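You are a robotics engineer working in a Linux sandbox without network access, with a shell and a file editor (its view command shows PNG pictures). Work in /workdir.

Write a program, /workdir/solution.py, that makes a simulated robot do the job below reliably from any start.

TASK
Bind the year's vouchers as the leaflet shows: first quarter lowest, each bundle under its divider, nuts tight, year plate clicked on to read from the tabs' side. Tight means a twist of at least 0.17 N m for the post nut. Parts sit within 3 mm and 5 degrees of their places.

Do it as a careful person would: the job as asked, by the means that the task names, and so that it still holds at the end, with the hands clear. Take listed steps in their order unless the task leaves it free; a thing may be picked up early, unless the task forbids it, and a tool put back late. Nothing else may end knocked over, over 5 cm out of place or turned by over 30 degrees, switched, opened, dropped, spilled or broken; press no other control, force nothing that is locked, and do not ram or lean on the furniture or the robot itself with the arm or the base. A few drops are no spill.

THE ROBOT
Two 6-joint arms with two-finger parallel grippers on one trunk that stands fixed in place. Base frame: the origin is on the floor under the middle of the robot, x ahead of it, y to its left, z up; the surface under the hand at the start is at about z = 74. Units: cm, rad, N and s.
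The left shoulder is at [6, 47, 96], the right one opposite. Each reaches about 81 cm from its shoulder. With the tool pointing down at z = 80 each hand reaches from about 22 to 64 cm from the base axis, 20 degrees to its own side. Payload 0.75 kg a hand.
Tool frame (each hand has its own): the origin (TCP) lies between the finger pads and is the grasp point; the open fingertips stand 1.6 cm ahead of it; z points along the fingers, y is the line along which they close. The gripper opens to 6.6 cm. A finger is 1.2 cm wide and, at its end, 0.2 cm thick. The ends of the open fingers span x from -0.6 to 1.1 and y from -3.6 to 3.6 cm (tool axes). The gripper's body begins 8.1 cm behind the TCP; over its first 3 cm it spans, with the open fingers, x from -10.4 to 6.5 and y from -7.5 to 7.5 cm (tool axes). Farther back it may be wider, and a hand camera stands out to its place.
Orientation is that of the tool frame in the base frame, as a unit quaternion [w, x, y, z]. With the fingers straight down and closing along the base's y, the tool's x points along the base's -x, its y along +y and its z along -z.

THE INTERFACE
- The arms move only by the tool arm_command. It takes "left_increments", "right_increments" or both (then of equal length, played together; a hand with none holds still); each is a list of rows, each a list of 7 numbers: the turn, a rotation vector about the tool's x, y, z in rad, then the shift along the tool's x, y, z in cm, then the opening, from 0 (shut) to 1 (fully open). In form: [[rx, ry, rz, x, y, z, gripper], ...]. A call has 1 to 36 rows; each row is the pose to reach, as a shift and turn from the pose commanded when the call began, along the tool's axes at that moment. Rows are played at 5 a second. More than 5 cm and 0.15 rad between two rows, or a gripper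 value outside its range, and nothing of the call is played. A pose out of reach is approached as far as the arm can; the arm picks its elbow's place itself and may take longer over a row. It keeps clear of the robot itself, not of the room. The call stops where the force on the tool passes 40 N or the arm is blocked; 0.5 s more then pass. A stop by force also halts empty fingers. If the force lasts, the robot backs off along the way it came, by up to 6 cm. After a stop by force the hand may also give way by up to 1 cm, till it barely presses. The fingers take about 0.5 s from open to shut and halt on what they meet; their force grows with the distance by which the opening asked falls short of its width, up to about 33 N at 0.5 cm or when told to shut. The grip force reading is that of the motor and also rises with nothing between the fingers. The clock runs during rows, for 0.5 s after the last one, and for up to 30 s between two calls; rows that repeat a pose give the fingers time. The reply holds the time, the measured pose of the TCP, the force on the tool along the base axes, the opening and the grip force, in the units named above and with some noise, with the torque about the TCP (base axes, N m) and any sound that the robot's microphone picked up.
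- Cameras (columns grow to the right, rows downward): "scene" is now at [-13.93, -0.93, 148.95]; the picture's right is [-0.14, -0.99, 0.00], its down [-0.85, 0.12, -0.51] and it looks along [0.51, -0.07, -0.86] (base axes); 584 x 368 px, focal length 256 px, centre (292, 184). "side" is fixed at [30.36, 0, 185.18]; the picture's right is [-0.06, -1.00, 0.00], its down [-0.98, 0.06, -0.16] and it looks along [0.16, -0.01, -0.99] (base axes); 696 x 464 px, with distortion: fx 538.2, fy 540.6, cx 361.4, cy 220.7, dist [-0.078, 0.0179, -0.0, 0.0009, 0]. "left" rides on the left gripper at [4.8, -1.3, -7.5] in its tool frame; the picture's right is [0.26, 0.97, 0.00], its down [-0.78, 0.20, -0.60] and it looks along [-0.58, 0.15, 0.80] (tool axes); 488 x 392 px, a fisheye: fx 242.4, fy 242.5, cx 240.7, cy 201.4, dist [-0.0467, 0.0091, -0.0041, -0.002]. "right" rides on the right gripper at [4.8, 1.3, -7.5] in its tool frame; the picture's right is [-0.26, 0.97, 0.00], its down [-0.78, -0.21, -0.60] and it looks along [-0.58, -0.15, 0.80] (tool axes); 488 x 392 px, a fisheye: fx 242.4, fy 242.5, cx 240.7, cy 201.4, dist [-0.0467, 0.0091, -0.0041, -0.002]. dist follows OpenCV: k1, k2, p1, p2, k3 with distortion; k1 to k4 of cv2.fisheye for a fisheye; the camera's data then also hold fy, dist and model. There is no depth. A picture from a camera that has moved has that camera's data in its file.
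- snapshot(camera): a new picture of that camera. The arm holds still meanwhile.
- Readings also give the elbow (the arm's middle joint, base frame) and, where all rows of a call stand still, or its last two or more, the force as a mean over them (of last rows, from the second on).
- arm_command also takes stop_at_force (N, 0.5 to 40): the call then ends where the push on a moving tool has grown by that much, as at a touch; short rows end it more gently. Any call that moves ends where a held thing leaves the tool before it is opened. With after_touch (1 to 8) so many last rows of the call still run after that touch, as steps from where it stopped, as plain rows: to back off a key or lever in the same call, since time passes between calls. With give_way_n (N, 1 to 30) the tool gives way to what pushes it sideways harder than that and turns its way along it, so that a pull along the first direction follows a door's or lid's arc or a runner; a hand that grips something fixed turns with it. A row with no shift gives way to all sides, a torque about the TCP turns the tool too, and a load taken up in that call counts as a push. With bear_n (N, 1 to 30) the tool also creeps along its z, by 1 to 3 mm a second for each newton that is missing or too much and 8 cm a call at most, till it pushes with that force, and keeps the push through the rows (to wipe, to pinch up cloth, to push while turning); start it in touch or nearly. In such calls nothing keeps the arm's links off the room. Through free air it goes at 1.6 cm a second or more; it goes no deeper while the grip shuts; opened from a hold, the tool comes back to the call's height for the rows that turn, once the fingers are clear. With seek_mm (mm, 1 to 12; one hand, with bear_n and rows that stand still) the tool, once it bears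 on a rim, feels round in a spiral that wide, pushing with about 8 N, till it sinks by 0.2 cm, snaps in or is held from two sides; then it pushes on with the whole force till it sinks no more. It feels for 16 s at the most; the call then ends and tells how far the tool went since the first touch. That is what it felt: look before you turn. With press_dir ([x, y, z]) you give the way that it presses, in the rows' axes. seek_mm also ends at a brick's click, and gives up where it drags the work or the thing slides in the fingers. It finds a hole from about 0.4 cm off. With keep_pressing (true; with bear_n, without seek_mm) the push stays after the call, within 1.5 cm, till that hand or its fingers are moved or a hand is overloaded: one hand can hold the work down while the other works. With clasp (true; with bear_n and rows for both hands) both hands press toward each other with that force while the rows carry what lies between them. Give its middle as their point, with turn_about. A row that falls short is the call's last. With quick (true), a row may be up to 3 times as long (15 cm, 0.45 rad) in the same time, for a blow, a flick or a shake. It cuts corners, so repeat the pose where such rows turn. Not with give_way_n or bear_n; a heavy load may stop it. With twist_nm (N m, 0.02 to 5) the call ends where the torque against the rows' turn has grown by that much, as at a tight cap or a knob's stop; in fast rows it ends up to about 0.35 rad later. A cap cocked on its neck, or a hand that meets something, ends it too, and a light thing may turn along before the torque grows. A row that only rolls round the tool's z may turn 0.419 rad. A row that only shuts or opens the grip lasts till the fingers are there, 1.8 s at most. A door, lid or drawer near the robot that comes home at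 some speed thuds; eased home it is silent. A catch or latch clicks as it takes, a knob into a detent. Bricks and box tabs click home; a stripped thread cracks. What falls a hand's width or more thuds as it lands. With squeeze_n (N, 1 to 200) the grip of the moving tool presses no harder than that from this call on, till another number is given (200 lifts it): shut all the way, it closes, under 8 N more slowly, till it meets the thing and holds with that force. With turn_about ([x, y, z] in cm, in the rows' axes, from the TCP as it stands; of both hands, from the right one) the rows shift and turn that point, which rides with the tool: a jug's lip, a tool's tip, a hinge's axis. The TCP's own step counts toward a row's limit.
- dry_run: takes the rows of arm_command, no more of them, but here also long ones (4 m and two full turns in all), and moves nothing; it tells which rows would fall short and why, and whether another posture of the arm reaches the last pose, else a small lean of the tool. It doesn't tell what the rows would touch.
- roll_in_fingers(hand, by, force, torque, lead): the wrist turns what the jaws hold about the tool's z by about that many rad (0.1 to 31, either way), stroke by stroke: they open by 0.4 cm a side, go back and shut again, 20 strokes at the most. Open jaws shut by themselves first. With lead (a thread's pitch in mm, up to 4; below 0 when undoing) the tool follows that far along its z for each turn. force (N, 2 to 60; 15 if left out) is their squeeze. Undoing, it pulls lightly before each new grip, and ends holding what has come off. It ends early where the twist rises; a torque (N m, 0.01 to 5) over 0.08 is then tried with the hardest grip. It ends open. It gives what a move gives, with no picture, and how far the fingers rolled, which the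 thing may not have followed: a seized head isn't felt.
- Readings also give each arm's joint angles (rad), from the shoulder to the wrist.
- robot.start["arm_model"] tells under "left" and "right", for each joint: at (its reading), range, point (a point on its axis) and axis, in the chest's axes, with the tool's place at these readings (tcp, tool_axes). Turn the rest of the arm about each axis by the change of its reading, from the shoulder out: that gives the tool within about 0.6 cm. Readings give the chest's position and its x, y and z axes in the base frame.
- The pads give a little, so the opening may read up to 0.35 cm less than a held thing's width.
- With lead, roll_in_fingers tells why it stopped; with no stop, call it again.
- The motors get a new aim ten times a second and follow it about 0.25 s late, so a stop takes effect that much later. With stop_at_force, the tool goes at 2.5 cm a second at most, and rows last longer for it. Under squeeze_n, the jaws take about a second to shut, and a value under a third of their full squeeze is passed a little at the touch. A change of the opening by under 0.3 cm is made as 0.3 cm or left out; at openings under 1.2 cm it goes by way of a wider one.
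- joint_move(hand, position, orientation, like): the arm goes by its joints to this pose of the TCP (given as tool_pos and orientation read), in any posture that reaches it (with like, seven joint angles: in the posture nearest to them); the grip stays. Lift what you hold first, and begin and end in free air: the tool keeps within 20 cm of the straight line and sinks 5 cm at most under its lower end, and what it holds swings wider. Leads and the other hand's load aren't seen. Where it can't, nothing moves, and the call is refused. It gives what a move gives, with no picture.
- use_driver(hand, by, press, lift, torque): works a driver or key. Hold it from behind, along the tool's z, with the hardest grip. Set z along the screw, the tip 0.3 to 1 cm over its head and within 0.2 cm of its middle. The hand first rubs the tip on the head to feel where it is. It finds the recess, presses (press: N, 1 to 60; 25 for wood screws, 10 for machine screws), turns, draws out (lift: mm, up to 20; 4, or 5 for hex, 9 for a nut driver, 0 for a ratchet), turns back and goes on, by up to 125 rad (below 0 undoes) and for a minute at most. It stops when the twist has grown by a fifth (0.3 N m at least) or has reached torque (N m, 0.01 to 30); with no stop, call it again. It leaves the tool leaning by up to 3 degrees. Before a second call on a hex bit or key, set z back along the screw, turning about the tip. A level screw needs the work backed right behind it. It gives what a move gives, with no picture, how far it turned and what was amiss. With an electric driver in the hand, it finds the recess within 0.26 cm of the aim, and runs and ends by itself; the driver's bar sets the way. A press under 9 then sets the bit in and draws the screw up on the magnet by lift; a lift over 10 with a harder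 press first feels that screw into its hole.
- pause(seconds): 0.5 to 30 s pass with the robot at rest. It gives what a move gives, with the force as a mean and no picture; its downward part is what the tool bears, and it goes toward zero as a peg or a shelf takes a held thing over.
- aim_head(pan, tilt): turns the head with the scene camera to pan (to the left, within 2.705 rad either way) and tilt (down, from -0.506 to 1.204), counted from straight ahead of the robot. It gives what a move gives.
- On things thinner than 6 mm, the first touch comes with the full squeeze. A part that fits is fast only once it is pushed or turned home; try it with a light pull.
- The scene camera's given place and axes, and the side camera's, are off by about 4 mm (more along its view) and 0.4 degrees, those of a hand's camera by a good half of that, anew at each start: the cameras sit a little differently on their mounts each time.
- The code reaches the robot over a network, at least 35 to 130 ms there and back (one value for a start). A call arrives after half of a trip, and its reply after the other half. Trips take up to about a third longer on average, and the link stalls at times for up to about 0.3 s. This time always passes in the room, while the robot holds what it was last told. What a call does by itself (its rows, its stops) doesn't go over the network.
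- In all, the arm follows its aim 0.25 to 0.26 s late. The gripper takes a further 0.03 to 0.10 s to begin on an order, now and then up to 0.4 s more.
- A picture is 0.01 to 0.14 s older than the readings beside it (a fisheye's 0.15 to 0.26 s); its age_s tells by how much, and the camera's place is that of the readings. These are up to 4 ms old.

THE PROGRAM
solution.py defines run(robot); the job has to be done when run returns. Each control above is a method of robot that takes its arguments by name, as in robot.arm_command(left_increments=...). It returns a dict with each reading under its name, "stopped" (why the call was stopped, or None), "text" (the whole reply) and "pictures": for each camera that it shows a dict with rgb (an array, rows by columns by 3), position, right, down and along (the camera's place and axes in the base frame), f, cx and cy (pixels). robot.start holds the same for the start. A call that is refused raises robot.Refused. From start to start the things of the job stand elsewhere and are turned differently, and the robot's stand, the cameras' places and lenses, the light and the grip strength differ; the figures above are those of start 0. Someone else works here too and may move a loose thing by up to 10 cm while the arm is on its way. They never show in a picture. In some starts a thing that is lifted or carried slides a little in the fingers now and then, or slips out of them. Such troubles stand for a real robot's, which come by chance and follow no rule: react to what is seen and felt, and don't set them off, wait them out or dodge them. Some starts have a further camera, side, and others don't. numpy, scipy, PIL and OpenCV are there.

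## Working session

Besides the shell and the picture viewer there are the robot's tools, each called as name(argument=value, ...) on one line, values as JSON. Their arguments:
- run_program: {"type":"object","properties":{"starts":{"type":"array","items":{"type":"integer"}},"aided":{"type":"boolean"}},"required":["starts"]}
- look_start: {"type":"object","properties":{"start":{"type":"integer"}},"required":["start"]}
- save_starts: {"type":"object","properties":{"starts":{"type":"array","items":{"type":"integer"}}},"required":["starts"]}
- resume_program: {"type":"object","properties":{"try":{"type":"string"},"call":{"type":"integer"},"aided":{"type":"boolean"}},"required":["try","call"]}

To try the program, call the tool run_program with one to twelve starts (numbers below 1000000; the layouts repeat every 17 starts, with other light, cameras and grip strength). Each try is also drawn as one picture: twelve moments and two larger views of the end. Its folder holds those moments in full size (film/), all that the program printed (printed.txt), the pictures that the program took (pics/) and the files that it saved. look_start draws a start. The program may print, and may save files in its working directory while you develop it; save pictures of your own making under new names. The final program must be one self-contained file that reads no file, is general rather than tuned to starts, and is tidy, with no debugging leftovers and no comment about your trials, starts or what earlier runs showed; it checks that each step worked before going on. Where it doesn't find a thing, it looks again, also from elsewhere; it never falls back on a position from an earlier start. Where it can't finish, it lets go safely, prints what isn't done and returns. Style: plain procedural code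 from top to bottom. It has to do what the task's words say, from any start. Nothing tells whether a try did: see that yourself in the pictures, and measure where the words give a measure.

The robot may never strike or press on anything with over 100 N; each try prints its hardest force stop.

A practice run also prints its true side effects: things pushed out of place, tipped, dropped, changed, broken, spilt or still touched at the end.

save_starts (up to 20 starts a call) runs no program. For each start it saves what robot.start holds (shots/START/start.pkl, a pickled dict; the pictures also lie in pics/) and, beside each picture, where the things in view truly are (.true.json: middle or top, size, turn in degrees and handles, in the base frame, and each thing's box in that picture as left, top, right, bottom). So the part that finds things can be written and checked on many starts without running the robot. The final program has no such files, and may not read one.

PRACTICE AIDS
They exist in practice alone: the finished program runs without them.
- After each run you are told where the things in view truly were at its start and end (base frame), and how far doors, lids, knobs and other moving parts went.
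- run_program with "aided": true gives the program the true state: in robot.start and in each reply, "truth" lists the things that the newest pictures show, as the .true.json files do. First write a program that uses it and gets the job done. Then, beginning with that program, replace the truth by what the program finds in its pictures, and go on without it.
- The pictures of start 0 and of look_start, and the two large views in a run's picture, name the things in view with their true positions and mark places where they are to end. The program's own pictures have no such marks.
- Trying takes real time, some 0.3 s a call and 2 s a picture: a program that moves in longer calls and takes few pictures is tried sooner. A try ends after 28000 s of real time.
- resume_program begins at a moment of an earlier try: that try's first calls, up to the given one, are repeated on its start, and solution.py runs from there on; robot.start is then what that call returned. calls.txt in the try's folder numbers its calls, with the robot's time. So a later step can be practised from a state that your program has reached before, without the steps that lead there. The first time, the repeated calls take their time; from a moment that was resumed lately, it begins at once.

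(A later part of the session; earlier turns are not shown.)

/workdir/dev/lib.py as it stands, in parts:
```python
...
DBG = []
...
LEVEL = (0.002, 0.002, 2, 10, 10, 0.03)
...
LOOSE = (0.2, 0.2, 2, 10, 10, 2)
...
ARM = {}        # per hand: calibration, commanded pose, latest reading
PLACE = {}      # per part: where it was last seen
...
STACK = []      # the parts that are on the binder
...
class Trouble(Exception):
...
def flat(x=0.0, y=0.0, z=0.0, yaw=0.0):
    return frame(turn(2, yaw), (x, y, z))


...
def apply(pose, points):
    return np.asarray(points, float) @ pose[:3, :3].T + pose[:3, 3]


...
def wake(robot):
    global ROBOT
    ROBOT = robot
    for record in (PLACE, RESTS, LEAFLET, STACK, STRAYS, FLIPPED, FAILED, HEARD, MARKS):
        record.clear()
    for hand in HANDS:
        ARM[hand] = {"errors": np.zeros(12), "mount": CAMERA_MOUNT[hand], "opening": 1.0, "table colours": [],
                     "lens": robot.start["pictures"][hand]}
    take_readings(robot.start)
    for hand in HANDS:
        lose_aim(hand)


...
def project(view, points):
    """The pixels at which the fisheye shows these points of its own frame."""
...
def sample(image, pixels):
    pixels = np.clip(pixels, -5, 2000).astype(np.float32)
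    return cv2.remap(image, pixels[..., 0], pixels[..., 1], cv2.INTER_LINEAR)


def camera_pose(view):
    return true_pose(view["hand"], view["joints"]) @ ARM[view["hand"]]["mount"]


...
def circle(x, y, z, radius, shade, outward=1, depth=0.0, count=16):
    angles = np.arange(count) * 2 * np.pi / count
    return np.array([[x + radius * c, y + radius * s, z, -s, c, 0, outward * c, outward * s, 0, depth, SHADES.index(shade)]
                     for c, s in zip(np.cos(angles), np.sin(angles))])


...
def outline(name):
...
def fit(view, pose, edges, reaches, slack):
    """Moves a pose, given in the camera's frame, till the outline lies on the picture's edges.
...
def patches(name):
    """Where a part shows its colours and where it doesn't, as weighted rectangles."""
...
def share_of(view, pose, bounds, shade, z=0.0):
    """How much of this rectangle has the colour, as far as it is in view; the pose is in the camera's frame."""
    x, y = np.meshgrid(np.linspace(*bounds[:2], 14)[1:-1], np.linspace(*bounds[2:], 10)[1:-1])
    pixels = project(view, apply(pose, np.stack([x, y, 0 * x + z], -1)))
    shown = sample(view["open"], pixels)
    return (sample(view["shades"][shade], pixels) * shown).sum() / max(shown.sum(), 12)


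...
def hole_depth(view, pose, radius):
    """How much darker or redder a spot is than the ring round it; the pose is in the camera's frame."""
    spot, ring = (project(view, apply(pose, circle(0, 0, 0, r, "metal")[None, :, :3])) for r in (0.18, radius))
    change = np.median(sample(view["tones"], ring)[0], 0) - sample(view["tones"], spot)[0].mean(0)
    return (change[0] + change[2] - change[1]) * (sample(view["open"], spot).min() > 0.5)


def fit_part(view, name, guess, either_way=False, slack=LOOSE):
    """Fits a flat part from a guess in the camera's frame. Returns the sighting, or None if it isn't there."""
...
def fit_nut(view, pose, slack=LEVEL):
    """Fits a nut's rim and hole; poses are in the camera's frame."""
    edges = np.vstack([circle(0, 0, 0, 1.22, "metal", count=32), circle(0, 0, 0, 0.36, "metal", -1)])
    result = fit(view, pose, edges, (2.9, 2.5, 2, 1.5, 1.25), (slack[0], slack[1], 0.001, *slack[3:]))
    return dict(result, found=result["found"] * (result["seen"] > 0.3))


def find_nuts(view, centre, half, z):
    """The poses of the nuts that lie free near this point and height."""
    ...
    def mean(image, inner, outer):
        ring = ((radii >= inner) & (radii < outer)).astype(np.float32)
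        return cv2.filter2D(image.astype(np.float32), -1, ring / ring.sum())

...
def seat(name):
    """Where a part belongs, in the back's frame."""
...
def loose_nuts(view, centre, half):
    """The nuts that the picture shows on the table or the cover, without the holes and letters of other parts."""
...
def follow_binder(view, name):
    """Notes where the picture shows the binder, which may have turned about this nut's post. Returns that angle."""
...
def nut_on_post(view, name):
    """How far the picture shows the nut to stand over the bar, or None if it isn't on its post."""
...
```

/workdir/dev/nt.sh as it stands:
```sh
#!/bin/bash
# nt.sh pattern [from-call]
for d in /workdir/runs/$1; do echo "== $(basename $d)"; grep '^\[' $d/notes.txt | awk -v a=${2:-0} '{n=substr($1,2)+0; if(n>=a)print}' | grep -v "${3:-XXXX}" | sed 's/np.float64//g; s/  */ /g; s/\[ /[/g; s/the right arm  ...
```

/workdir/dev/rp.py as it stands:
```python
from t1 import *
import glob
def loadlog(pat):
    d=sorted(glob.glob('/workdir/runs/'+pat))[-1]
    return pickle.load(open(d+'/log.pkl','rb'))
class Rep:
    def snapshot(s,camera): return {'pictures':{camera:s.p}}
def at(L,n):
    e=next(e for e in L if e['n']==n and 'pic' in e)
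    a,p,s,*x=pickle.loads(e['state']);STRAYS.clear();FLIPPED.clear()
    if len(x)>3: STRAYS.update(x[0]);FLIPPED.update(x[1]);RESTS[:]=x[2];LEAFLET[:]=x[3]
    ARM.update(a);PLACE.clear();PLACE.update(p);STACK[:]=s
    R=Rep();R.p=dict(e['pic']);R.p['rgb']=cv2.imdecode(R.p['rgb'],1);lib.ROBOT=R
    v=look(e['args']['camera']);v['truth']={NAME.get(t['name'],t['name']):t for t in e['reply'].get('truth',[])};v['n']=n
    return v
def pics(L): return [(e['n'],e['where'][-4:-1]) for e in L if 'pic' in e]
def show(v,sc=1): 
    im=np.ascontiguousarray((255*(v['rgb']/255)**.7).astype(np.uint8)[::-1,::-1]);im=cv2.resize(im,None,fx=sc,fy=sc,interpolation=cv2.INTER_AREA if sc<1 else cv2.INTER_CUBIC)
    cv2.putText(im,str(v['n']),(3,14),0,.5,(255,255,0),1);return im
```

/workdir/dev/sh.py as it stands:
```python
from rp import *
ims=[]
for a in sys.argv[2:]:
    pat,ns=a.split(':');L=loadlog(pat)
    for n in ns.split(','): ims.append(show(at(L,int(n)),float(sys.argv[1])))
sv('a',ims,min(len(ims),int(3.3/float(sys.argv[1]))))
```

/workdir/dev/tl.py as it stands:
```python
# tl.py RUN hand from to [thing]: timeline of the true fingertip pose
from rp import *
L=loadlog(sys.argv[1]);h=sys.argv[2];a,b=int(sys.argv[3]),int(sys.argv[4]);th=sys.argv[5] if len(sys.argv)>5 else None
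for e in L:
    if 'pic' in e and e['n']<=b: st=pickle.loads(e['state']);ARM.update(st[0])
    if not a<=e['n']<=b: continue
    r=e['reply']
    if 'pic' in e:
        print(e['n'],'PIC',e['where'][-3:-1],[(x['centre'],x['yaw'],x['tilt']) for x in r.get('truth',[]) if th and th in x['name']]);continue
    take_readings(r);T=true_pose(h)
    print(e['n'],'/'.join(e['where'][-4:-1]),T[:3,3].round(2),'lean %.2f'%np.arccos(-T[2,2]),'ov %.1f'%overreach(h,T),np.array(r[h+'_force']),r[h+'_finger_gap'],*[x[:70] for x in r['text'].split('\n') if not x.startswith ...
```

```bash
cd /workdir/dev; python3 sh.py 0.8 031_start51:177,510,516 031_start32:85,87,269,274,633; ./nt.sh 031_start32 68 | head -9 | cut -c1-140;  ./nt.sh 031_start32 250 | head -9| cut -c1-140; ./nt.sh 031_start32 618 | head -10| cut -c1-140
```

```text
== 031_start32
[68] take right red bundle lean 0.00 off 0.4 True 5.62 [42.87 -27.58 75.11 -3.09 0. ]
[72] pegs red bundle 0 [0.59 0.57 0.66 0.99] [-0.14 -2.2 1.17 -0.01]
[83] hover 0.013 0.008 0.062
[85] in 0.012 0.011 [0.1 1.8 1.7] 0.54
[87] in 0.0 0.002 [0.2 0.5 1.1] 1.236
[90] STOPPED arm_command stopped in row 3 (right hand): the held thing left the tool
[90] RECOVER stopped in row 3 (right hand): the held thing left the tool
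[100] seated red bundle None
== 031_start32
[251] pegs yellow divider 0 [0.7 0.68 0.81 1. ] [0.7 2.65 0.13 0.47]
[259] hover 0.059 0.017 0.081
[261] in 0.02 0.02 [0. -0.3 1.2] 0.681
[264] down [-0.3 1.9 11.4] [-0.07 -0.03 -0.02 -1.79 0.47 -7.53]
[269] seated yellow divider [0. 0. -0.26 0.61 0.3 3.61]
[269] RECOVER the yellow divider is not seen on the stack
[274] seated yellow divider [0. 0. -0.36 -0.67 1.45 3.83]
[332] locate yellow divider [26.55 3.91 77.59 90.01 0. ] ([27.4, 4.4, 77.3], 90.0, 0)
== 031_start32
[618] take left bar lean 0.45 off 0.4 True 1.51 [64.48 46.63 75.83 2.36 0. ]
[622] pegs bar 0 [0.68 0.66 0.68 1. ] [-0.37 -0.73 -0.77 -0.16]
[625] hover 0.031 0.005 0.046
[627] in 0.014 0.003 [1. -0.8 1.7] 0.883
[628] down [-1.8 4.9 15.6] [-0.18 -0.46 -0.08 -4.08 0.92 -5.05]
[633] seated bar None
[633] RECOVER the bar is not seen on the stack
[638] seated bar [0. 0. 0.71 -2.04 0.39 12.26]
[701] locate bar [56.56 -39.03 80.16 -82.74 62.81] ([25.1, 4.3, 81.4], 91.0, 0)
```

View /workdir/pics/a.png

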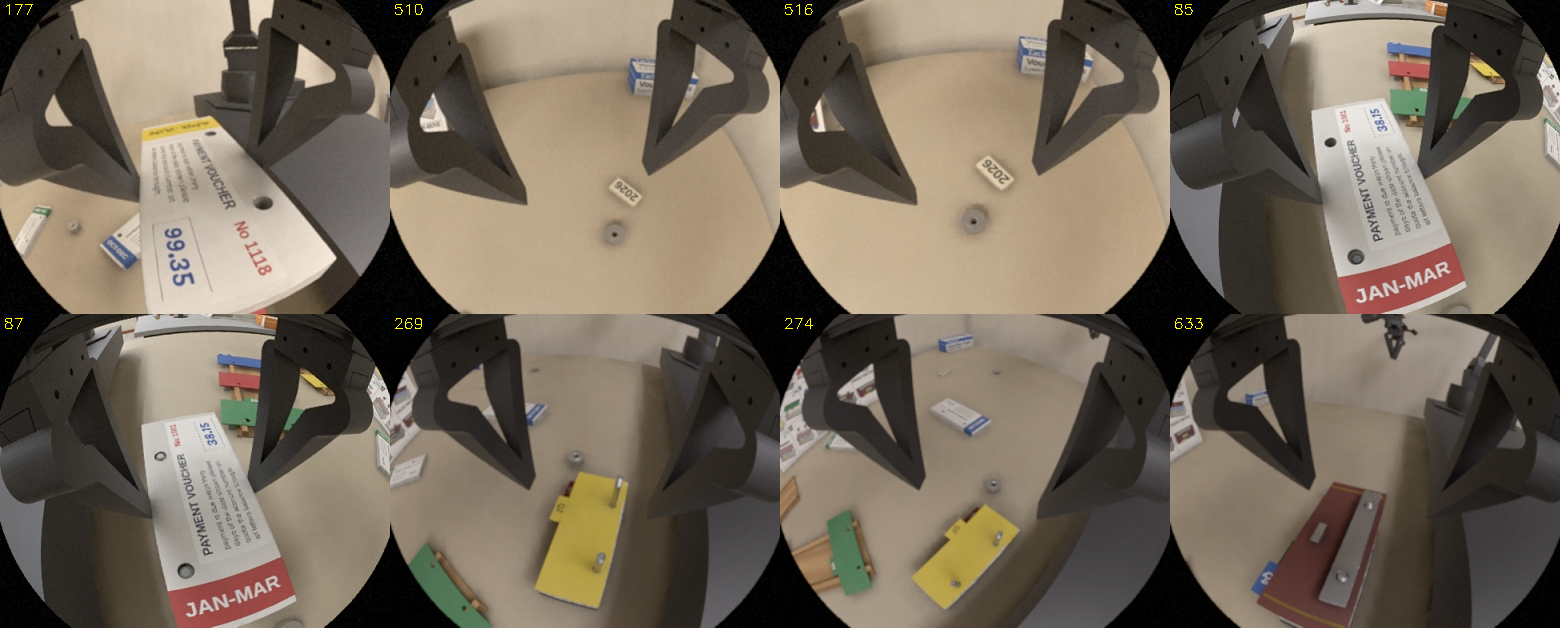

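```bash
cd /workdir/dev; python3 tl.py 031_start39 left 212 226 'second q' | cut -c1-150;  ./nt.sh 031_start39 420 | head -12 | cut -c1-140; python3 tl.py 031_start39 left 436 446 'fourth q' | cut -c1-150; python3 - <<'EOF'
from rp import *
L=loadlog('031_start39');print([(n,w[-2]) for n,w in pics(L) if 430<=n<=530 and w[-1]!='locate'])
EOF
```

```text
212 g/take/follow [64.08 14.83 78.91] lean 0.46 ov -1.3 [ 1.3 -0.4  2.1] 6.6
213 PIC ['take', 'confirm_place'] [([64.5, 15.0, 75.3], -177.0, 0)]
214 take/settle/follow [63.52 14.98 75.75] lean 0.45 ov -1.3 [-3.9  2.6  0.5] 6.6
215 g/take/settle [63.81 14.89 76.4 ] lean 0.45 ov -1.1 [ 1.7 -0.8  1.3] 6.6
216 g/take/settle [63.69 15.02 75.91] lean 0.45 ov -1.2 [-0.1 -0.7  1.5] 6.6
217 g/take/settle [63.53 15.19 75.69] lean 0.44 ov -1.1 [-8.1  5.4  1.9] 6.6
218 g/take/settle [63.79 15.03 75.71] lean 0.45 ov -1.1 [ 2.7 -1.3  0. ] 6.6
219 g/take/settle [63.7  14.86 75.94] lean 0.45 ov -1.2 [ 0.4 -1.1  4.1] 6.6
220 g/take/settle [63.79 15.09 76.13] lean 0.45 ov -1.2 [ 4.2 -1.9  0.5] 6.6
221 g/take/settle [63.84 14.91 76.38] lean 0.45 ov -1.2 [ 3.4 -2.1  1. ] 6.6
222 g/take/settle [63.64 14.86 76.12] lean 0.45 ov -1.2 [ 1.5 -1.   0.8] 6.6
223 lower/glide/follow [63.76 14.78 75.93] lean 0.46 ov -1.2 [-6.7  4.2  7.2] 6.6
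224 g/take/set_grip [64.23 15.08 75.97] lean 0.47 ov -1.1 [1.8 0.6 6.8] 0.0
225 g/take/set_grip [63.76 14.09 76.  ] lean 0.46 ov -1.1 [-3.5  0.4  4.9] 6.56
226 recover/free_hands/set_grip [63.76 14.09 76.  ] lean 0.46 ov -1.1 [-3.4  1.2  5.2] 6.56
== 031_start39
[427] take left blue divider lean 0.00 off -0.4 True 5.65 [43.08 33.55 75.43 170. 0. ]
[431] pegs blue divider 0 [0.62 0.6 0.66 1. ] [-0.33 -0.27 -1.16 0.02]
[438] hover 0.009 0.001 0.082
[440] in 0.01 0.005 [0.7 -0.7 2.6] 0.759
[441] down [-3.2 6.8 4.2] [-0. 0.22 0.08 1.34 -0.45 -8.23]
[446] seated blue divider [14.33 -0.95 0.29 0.7 0.73 9.73]
[446] RECOVER the blue divider is not seen on the stack
[454] seated blue divider [15.19 1.03 0.01 0.26 0.95 8.52]
[503] locate blue divider [28.64 -0.56 80.96 85.96 15.6 ] ([29.1, -0.9, 80.7], 86.0, 16)
[516] take TROUBLE the fingers missed the blue divider
[516] RECOVER the fingers missed the blue divider
436 thread/aim_at_pegs/settle [28.79 -0.87 82.06] lean 0.02 ov -6.3 [ 0.2 -0.8  1.5] 5.65
437 thread/aim_at_pegs/settle [28.64 -0.75 81.82] lean 0.02 ov -6.4 [ 0.8 -1.6  2.1] 5.65
438 PIC ['thread', 'aim_at_pegs'] [([29.2, -0.9, 82.6], 86.0, 0)]
439 thread/goes_over_posts/follow [28.63 -0.73 80.72] lean 0.02 ov -6.6 [ 0.7 -0.7  2.6] 5.65
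440 PIC ['thread', 'goes_over_posts'] [([29.2, -0.9, 81.5], 86.0, 0)]
441 lower/glide/follow [28.67 -0.65 79.99] lean 0.02 ov -6.4 [-3.2  6.8  4.2] 5.48
442 add_layer/let_go/set_grip [28.71 -0.79 79.9 ] lean 0.02 ov -6.4 [ 1.  -1.3  2.4] 6.58
443 let_go/rise/follow [28.48 -0.26 83.97] lean 0.05 ov -5.7 [ 0.  -0.7 -2.7] 6.58
444 let_go/rise/follow [28.43 -0.24 86.07] lean 0.06 ov -5.3 [ 0.1  0.1 -2.8] 6.58
445 carry_out/add_layer/set_grip [28.43 -0.24 86.14] lean 0.06 ov -5.3 [ 0.9 -0.8 -2.4] 6.58
446 PIC ['carry_out', 'add_layer'] [([29.1, -0.9, 80.7], 86.0, 16)]
[(431, 'thread'), (438, 'thread'), (440, 'thread'), (446, 'carry_out'), (454, 'recover'), (506, 'take'), (508, 'take'), (523, 'recover'), (528, 'take'), (530, 'take')]
```

```bash
cd /workdir/dev; python3 - <<'EOF'
from rp import *
L=loadlog('031_start21');print([(n,w[-2:]) for n,w in pics(L) if 440<=n<=480])
for n,w in pics(L):
    if 440<=n<=480 and w[-1]=='look_at_binder':
        v=at(L,n);follow_binder(v,'first nut');r=nut_on_post(v,'first nut');print(n,r,np.array(DBG))
L=loadlog('031_start32');v=at(L,100);goal=PLACE['back']@seat('red bundle')
s=fit_part(v,'red bundle',inv(camera_pose(v))@goal,False);print(s and (s['found'],s['seen'],s['colour']));s=fit_part(v,'red bundle',inv(camera_pose(v))@goal,True);print(s,DBG)
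L=loadlog('031_start51')
for n in (507,510,513,516,520):
    v=at(L,n);print(n,len(find_nuts(v,PLACE['first nut'][:2,3],14,75.3)),len(loose_nuts(v,PLACE['first nut'][:2,3],14)),PLACE['first nut'][:2,3],PLACE['plate'][:2,3]);f=fit_nut(v,inv(camera_pose(v))@flat(60.93,-45.3,75.3));print(f['found'],f['seen'],hole_depth(v,f['pose'],.85))
EOF
python3 sh.py 0.8 031_start32:100,701,909,816 031_start21:470 031_start24:944
```

```text
[(440, ['drag', 'confirm_place']), (446, ['recover', 'look_at_binder']), (449, ['g', 'locate']), (454, ['recover', 'look_at_binder']), (457, ['g', 'locate']), (462, ['recover', 'look_at_binder']), (465, ['g', 'locate']), (470, ['recover', 'look_at_binder']), (476, ['run_down', 'grip_nut'])]
446 None [ 0.46  1.   -0.12  0.14 -0.18]
454 None [ 0.48  1.   -0.27 -0.01 -0.23]
462 None [ 0.46  1.   -0.39  0.09  1.  ]
470 0.3358364001160794 [ 0.58  1.   -0.34  0.01  0.34]
None
None [np.float32(2.4511688), np.float32(0.055306137)]
507 0 0 [ 61.   -45.45] [ 66.68 -48.28]
0.4791666666666667 1.0 0.9132381
510 0 0 [ 61.   -45.45] [ 66.68 -48.28]
0.4375 1.0 0.9662458
513 2 1 [ 61.   -45.45] [ 66.68 -48.28]
0.875 1.0 1.0311447
516 0 0 [ 60.92 -45.34] [ 66.68 -48.28]
0.4583333333333333 1.0 1.000439
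520 1 1 [ 60.92 -45.34] [ 66.68 -48.28]
0.6666666666666666 1.0 0.92488456
```

View /workdir/pics/a.png

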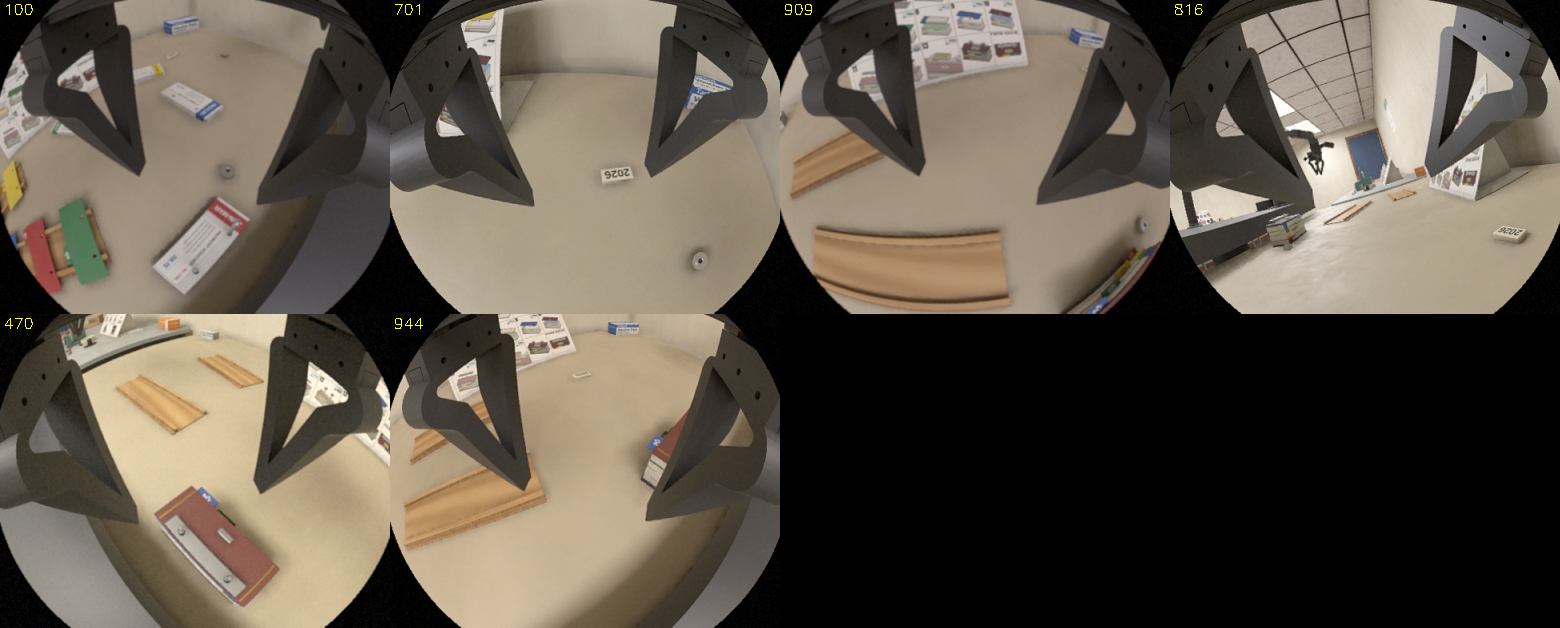

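```bash
cd /workdir/dev; cat > v1.py <<'EOF'
# nut fits on all logged pictures: true loose nuts, nuts on posts, bare posts
from rp import *
import collections
def fitn(view,pose,slack,depth,reach=(2.9,2.5,2,1.5,1.25)):
    edges=np.vstack([circle(0,0,0,1.22,"metal",depth=depth,count=32),circle(0,0,0,0.36,"metal",-1)])
    r=fit(view,pose,edges,reach,(slack[0],slack[1],.001,*slack[3:]));return r
out=collections.defaultdict(list)
for pat in ['031_start24','031_start51','031_start39','031_start35','031_start21','031_start32','027_start13']:
    L=loadlog(pat);k=0
    for n,w in pics(L):
        if w[-1] not in ('confirm_place','locate','survey'): continue
        e=next(e for e in L if e['n']==n)
        if e['args']['camera']=='scene': continue
        nuts=[t for t in e['reply'].get('truth',[]) if 'nut' in t['name'] and t['centre'][2]<75 and t['tilt']<5]
        if not nuts or w[-1]=='survey': continue
        k+=1
        if w[-1]=='locate' and k%3: continue
        v=at(L,n);cam=camera_pose(v)
        for t in nuts:
            P=flat(*t['centre'][:2],75.3);q=inv(cam)@P
            if norm(q[:3,3])>27 or q[2,3]<3 or sample(v['open'],project(v,apply(q,circle(0,0,0,1.6,'metal')[None,:,:3]))).min()<.9: continue
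            f=find_nuts(v,P[:2,3],3,75.3)
            old=lib.fit_nut;got=[]
            lib.fit_nut=lambda view,pose,slack=LEVEL:(got.append(pose),old(view,pose,slack))[1]
            find_nuts(v,P[:2,3],3,75.3);lib.fit_nut=old
            if not got: out[pat].append((n,0,0,0,0,0));continue
            a=fitn(v,got[0],LEVEL,0);b=fitn(v,got[0],LEVEL,1.3)
            out[pat].append((n,len(f),a['found'],b['found'],hole_depth(v,b['pose'],.85),10*norm((a['pose']-b['pose'])[:3,3])))
    a=np.array(out[pat]);print(pat,len(a),'recall %.2f'%(a[:,1]>0).mean(),'nocand',a[a[:,2]==0,0].astype(int),'old',np.percentile(a[a[:,2]>0,2],[0,10,50]),'new',np.percentile(a[a[:,2]>0,3],[0,10,50]),'hole',np.percentile(a[a[:,2]>0,4],[0,50]),'d',np.percentile(a[:,5],[50,100]))
EOF
python3 v1.py; python3 - <<'EOF'
from rp import *
L=loadlog('031_start32');v=at(L,100);goal=PLACE['back']@seat('red bundle');q=inv(camera_pose(v))@goal
r=fit(v,q,outline('red bundle'),(10,6,4,3,2.5),LEVEL);r=fit(v,r['pose'],outline('red bundle'),(2.5,1.5,1.25),LOOSE);print(r['found'],r['seen'],[share_of(v,r['pose'],b[:4],b[4]) for b in patches('red bundle')[:2]])
x,y=np.meshgrid(np.linspace(-4,6.5,20),np.linspace(-2.5,2.5,10));px=project(v,apply(q,np.dstack([x,y,0*x])));print(np.median(sample(v['tones'],px).reshape(-1,3),0),ARM[v['hand']]['table colours'])
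EOF
```

```text
031_start24 10 recall 1.00 nocand [] old [0.75 0.84 0.91] new [0.78 0.84 0.94] hole [0.95 1.35] d [0.04 0.1 ]
031_start51 11 recall 0.91 nocand [] old [0.46 0.46 0.69] new [0.51 0.57 0.73] hole [0.66 1.04] d [0.24 0.96]
031_start39 16 recall 1.00 nocand [] old [0.67 0.71 0.78] new [0.61 0.68 0.84] hole [0.73 1.05] d [0.11 0.48]
031_start35 12 recall 1.00 nocand [] old [0.62 0.73 0.93] new [0.6  0.68 0.93] hole [0.49 1.16] d [0.06 0.38]
031_start21 7 recall 0.86 nocand [] old [0.54 0.58 0.71] new [0.61 0.63 0.74] hole [0.11 0.93] d [0.12 0.69]
031_start32 14 recall 1.00 nocand [] old [0.65 0.7  0.94] new [0.67 0.8  0.92] hole [0.98 1.37] d [0.08 0.32]
027_start13 9 recall 0.89 nocand [] old [0.5  0.52 0.75] new [0.67 0.68 0.76] hole [0.65 1.29] d [0.17 0.65]
0.9514563106796117 1.0 [np.float32(0.9611314), np.float32(0.3756387)]
[ 0.52 -0.08  0.15] [array([ 4.89,  0.12, -0.16], dtype=float32), array([ 4.78,  0.13, -0.18], dtype=float32), array([ 4.63,  0.14, -0.19], dtype=float32), array([ 4.78,  0.12, -0.17], dtype=float32), array([ 4.71,  0.14, -0.19], dtype=float32), array([ 4.68,  0.14, -0.18], dtype=float32), array([ 4.5 ,  0.13, -0.18], dtype=float32)]
```

```bash
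cd /workdir/dev; for d in ../runs/031_* ../runs/027_start13; do echo $d $(grep '] grip' $d/notes.txt | sed 's/\[ /[/g' | awk '{print substr($3,2)}' | sort -n | head -3); done; python3 - <<'EOF'
from rp import *
for pat in ['031_start24','031_start32','031_start21','031_start39']:
  L=loadlog(pat);o=[]
  for n,w in pics(L):
    if w[-1]=='look_at_binder':
        v=at(L,n)
        if 'bar' not in STACK: continue
        name='second nut' if 'first nut' in STACK else 'first nut'
        follow_binder(v,name);a=list(DBG);r=nut_on_post(v,name);o.append('%d:%.2f/%.2f'%(n,a[0],DBG[0]))
  print(pat,*o)
EOF
./nt.sh 031_start32 940 | grep 'slow\|True \[\|==\|DONE.*nut\|RECOV' | grep -v take | sed 's/\[\] //; s/\[ /[/g;s/ \]/]/g' | awk '/slow/{printf "%s(%s,%s,%s) ", $4,$9,$(NF-1),$NF; next}{print "\n"$0}' | cut -c1-1200; grep -c fast ../runs/031_start32/notes.txt
```

```text
../runs/031_start21 0.69 0.77 0.79
../runs/031_start24 0.88 0.91 0.92
../runs/031_start32 0.73 0.79 0.85
../runs/031_start35 0.9 0.9 0.9
../runs/031_start39 0.9 0.92 0.92
../runs/031_start51 0.9 0.92 0.92
../runs/027_start13 0.9 0.92 0.92
031_start24 604:0.98/0.85 692:0.97/0.85 931:0.23/0.29 950:0.97/0.98
031_start32 1133:0.88/0.90 1167:0.91/0.77 1449:0.90/0.85
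031_start21 446:0.93/0.46 454:0.93/0.48 462:0.92/0.46 470:0.91/0.58 484:0.95/0.46 722:0.91/0.46 730:0.91/0.46 738:0.92/0.42 746:0.90/0.50 754:0.90/0.40 762:0.92/0.52
031_start39 636:0.90/0.50

== 031_start32

[1029] fast -0.13 True [-0.8 -1.5 -0.6] 0.234
0.085(2.38,91.0,[-112.0]) 0.105(2.4,91.0,[-133.0]) 0.135(2.35,91.0,[-138.0]) 0.105(2.35,91.0,[-160.0]) 0.155(2.35,91.0,[179.0]) 0.185(2.35,91.0,[159.0]) 0.085(2.32,91.0,[158.0]) 0.095(2.24,91.0,[154.0]) 0.165(2.35,91.0,[150.0]) 0.065(2.38,91.0,[142.0]) 0.165(2.35,91.0,[135.0]) 0.115(2.35,91.0,[134.0]) 0.105(2.4,91.0,[131.0]) 0.095(2.35,91.0,[118.0]) 0.125(2.35,90.0,[117.0]) 0.025(2.38,90.0,[115.0]) 0.125(2.38,90.0,[108.0]) 0.115(2.32,90.0,[107.0]) 0.125(2.38,90.0,[105.0]) 0.155(2.38,90.0,[102.0]) 0.075(2.32,90.0,[101.0]) 0.045(2.38,90.0,[99.0]) 0.175(2.35,90.0,[97.0]) -0.085(2.13,90.0,[97.0]) 
[1122] RECOVER the first nut does not come tight

[1144] fast -0.19 True [-0.1 1.3 -1.3] 0.387
0.06(2.38,94.0,[92.0]) 0.21(2.35,94.0,[90.0]) 0.07(2.24,94.0,[89.0]) 
[1159] RECOVER stopped in row 7 (left hand): the held thing left the tool

[1176] fast -0.17 True [1. -0.2 -2.8] 0.451
0.06(2.38,100.0,[93.0]) 0.23(2.38,100.0,[92.0]) 0.03(2.19,100.0,[92.0]) 0.03(2.38,100.0,[91.0]) 0.14(2.38,100.0,[90.0]) 0.21(2.35,100.0,[90.0]) -0.02(2.35,100.0,[89.0]) 0.25(2.4,100.0,[89.0]) 0.35(2.35,100.0,[88.0]) 
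[1214] DONE first nut None ([27.2, 4.3, 78.1], 100.0, 0)

[1394] fast -0.1 True [1.3 5.5 3.4] 0.4
0.09(2.32,98.0,[91.0]) 0.11(2.32,98.0,[68.0]) 0.09(2.35,98.0,[46.0]) 0.15(2.35,98.0,[24.0]) 0.14(2.38,98.0,[8.0]) 0.14(2.35,98.0,[6.0]) 0.18(2.38,98.0,[-8.0]) 0.14(2.32,98.0,[-9.0]) 0.17(2.38,97.0,[-21.0]) -0.11(2.13,97.0,[-21.0]) 0.17(2.35,98.0,[-23.0]) 0.1(2.24,97.0,[-24.0]) 
[1438] RECOVER stopped in row 7 (right hand): the held thing left the tool

[1460] fast -0.25 True [-1. 0.4 -0.9] 0.516
0.23(2.35,94.0,[-36.0]) 0.07(2.32,94.0,[-38.0]) 0.08(2.38,94.0,[-40.0]) 0.06(2.35,94.0,[-48.0]) 0.23(2.4,94.0,[-60.0]) 0.23(2.38,93.0,[-60.0]) 
[1482] DONE second nut None ([26.6, 5.8, 78.1], 93.0, 0)
18
```

```bash
cd /workdir/dev; cat > nq2.py <<'EOF'
from rp import *
import matplotlib
EOF
python3 nq2.py 2>&1 | tail -1; cat > nq2.py <<'EOF'
from rp import *
for pat in sys.argv[1:]:
  L=loadlog(pat);cur=None;series={}
  for i,e in enumerate(L):
    r=e['reply'];w=e['where']
    if 'pic' in e: st=pickle.loads(e['state']);continue
    slow=w[-3:]==['tighten','follow','play'];fast=w[-3:]==['run_down','spin','play']
    if not(slow or fast): continue
    h='left' if 'left_increments' in e['args'] else 'right';P=np.array(r[h+'_tool_pos'])
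    def rel(r):
        t=[x for x in r.get('truth',[]) if 'nut' in x['name'] and norm(np.array(x['centre'])[:2]-P[:2])<3];b=[x for x in r.get('truth',[]) if 'back' in x['name']]
        return (t[0]['yaw']-b[0]['yaw']) if t and b else None
    k=len(st[2]);s=series.setdefault(k,{'a':rel(L[i-1]['reply']),'tot':0,'rows':[],'idle':[]})
    a=rel(r)
    if a is None or s['a'] is None: continue
    d=(s['a']-a+20)%360-20;s['tot']+=d;s['a']=a;T=r[h+'_torque'][2]
    if fast and not r['stopped']: s['idle'].append(T)
    else: s['rows'].append((s['tot'],d,T,fast))
  for k,s in series.items():
    idle=np.mean(s['idle']);rows=s['rows']
    print(pat[4:],k-10,'idle %.2f n%d'%(idle,len(s['idle'])),'F%d'%rows[0][0],' '.join('%d:%.0f'%(t,100*(T-idle)) for t,d,T,f in rows if d>=19 and not f),'| end',s['tot'],'max stuck %.2f'%max([T-idle for t,d,T,f in rows if d<4 and not f],default=0))
EOF
python3 nq2.py 031_start24 031_start51 031_start39 031_start35 031_start21 031_start32 027_start13
```

```text
ModuleNotFoundError: No module named 'matplotlib'
start24 0 idle 0.03 n6 F2127 2148:12 2171:13 2193:14 2215:21 2255:8 2278:9 2301:12 | end 2303.0 max stuck 0.28
start24 1 idle 0.04 n7 F2156 2178:4 2200:7 2223:8 2267:16 2310:8 2333:6 | end 2335.0 max stuck 0.32
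start51 0 idle 0.01 n6 F2149 2170:3 2193:16 2216:15 2238:18 2260:24 2283:20 | end 2302.0 max stuck 0.16
start51 1 idle 0.05 n7 F2233 2252:2 2286:14 2308:13 2328:13 2349:17 | end 2376.0 max stuck 0.35
start39 0 idle 0.01 n6 F2142 2175:18 2197:20 2219:18 2241:24 2263:24 | end 2263.0 max stuck 0.00
start39 1 idle -0.00 n7 F2180 2216:18 2238:19 2259:18 2281:26 2302:23 | end 2302.0 max stuck 0.00
start35 0 idle 0.03 n6 F2122 2157:11 2179:12 2202:10 2224:14 2247:16 2269:19 2291:31 | end 2291.0 max stuck 0.00
start35 1 idle 0.02 n7 F2200 2234:9 2253:11 2274:16 2295:13 2371:9 | end 2371.0 max stuck 0.21
start21 0 idle 0.05 n6 F2133 2155:6 2177:12 2200:12 2222:15 2270:20 2291:17 | end 2305.0 max stuck 0.40
start32 0 idle 0.02 n6 F2127 2149:8 2170:11 2197:11 2218:16 2238:18 | end 2318.0 max stuck 0.36
start32 1 idle 0.03 n7 F2166 2188:10 2211:12 2233:10 2255:16 | end 2334.0 max stuck 0.24
start13 0 idle 0.02 n6 F2114 2133:11 2155:16 2177:18 2199:17 2220:15 2242:25 | end 2303.0 max stuck 0.52
start13 1 idle 0.04 n7 F2172 2211:7 2232:6 2254:14 2275:23 2294:23 | end 2294.0 max stuck 0.00
```

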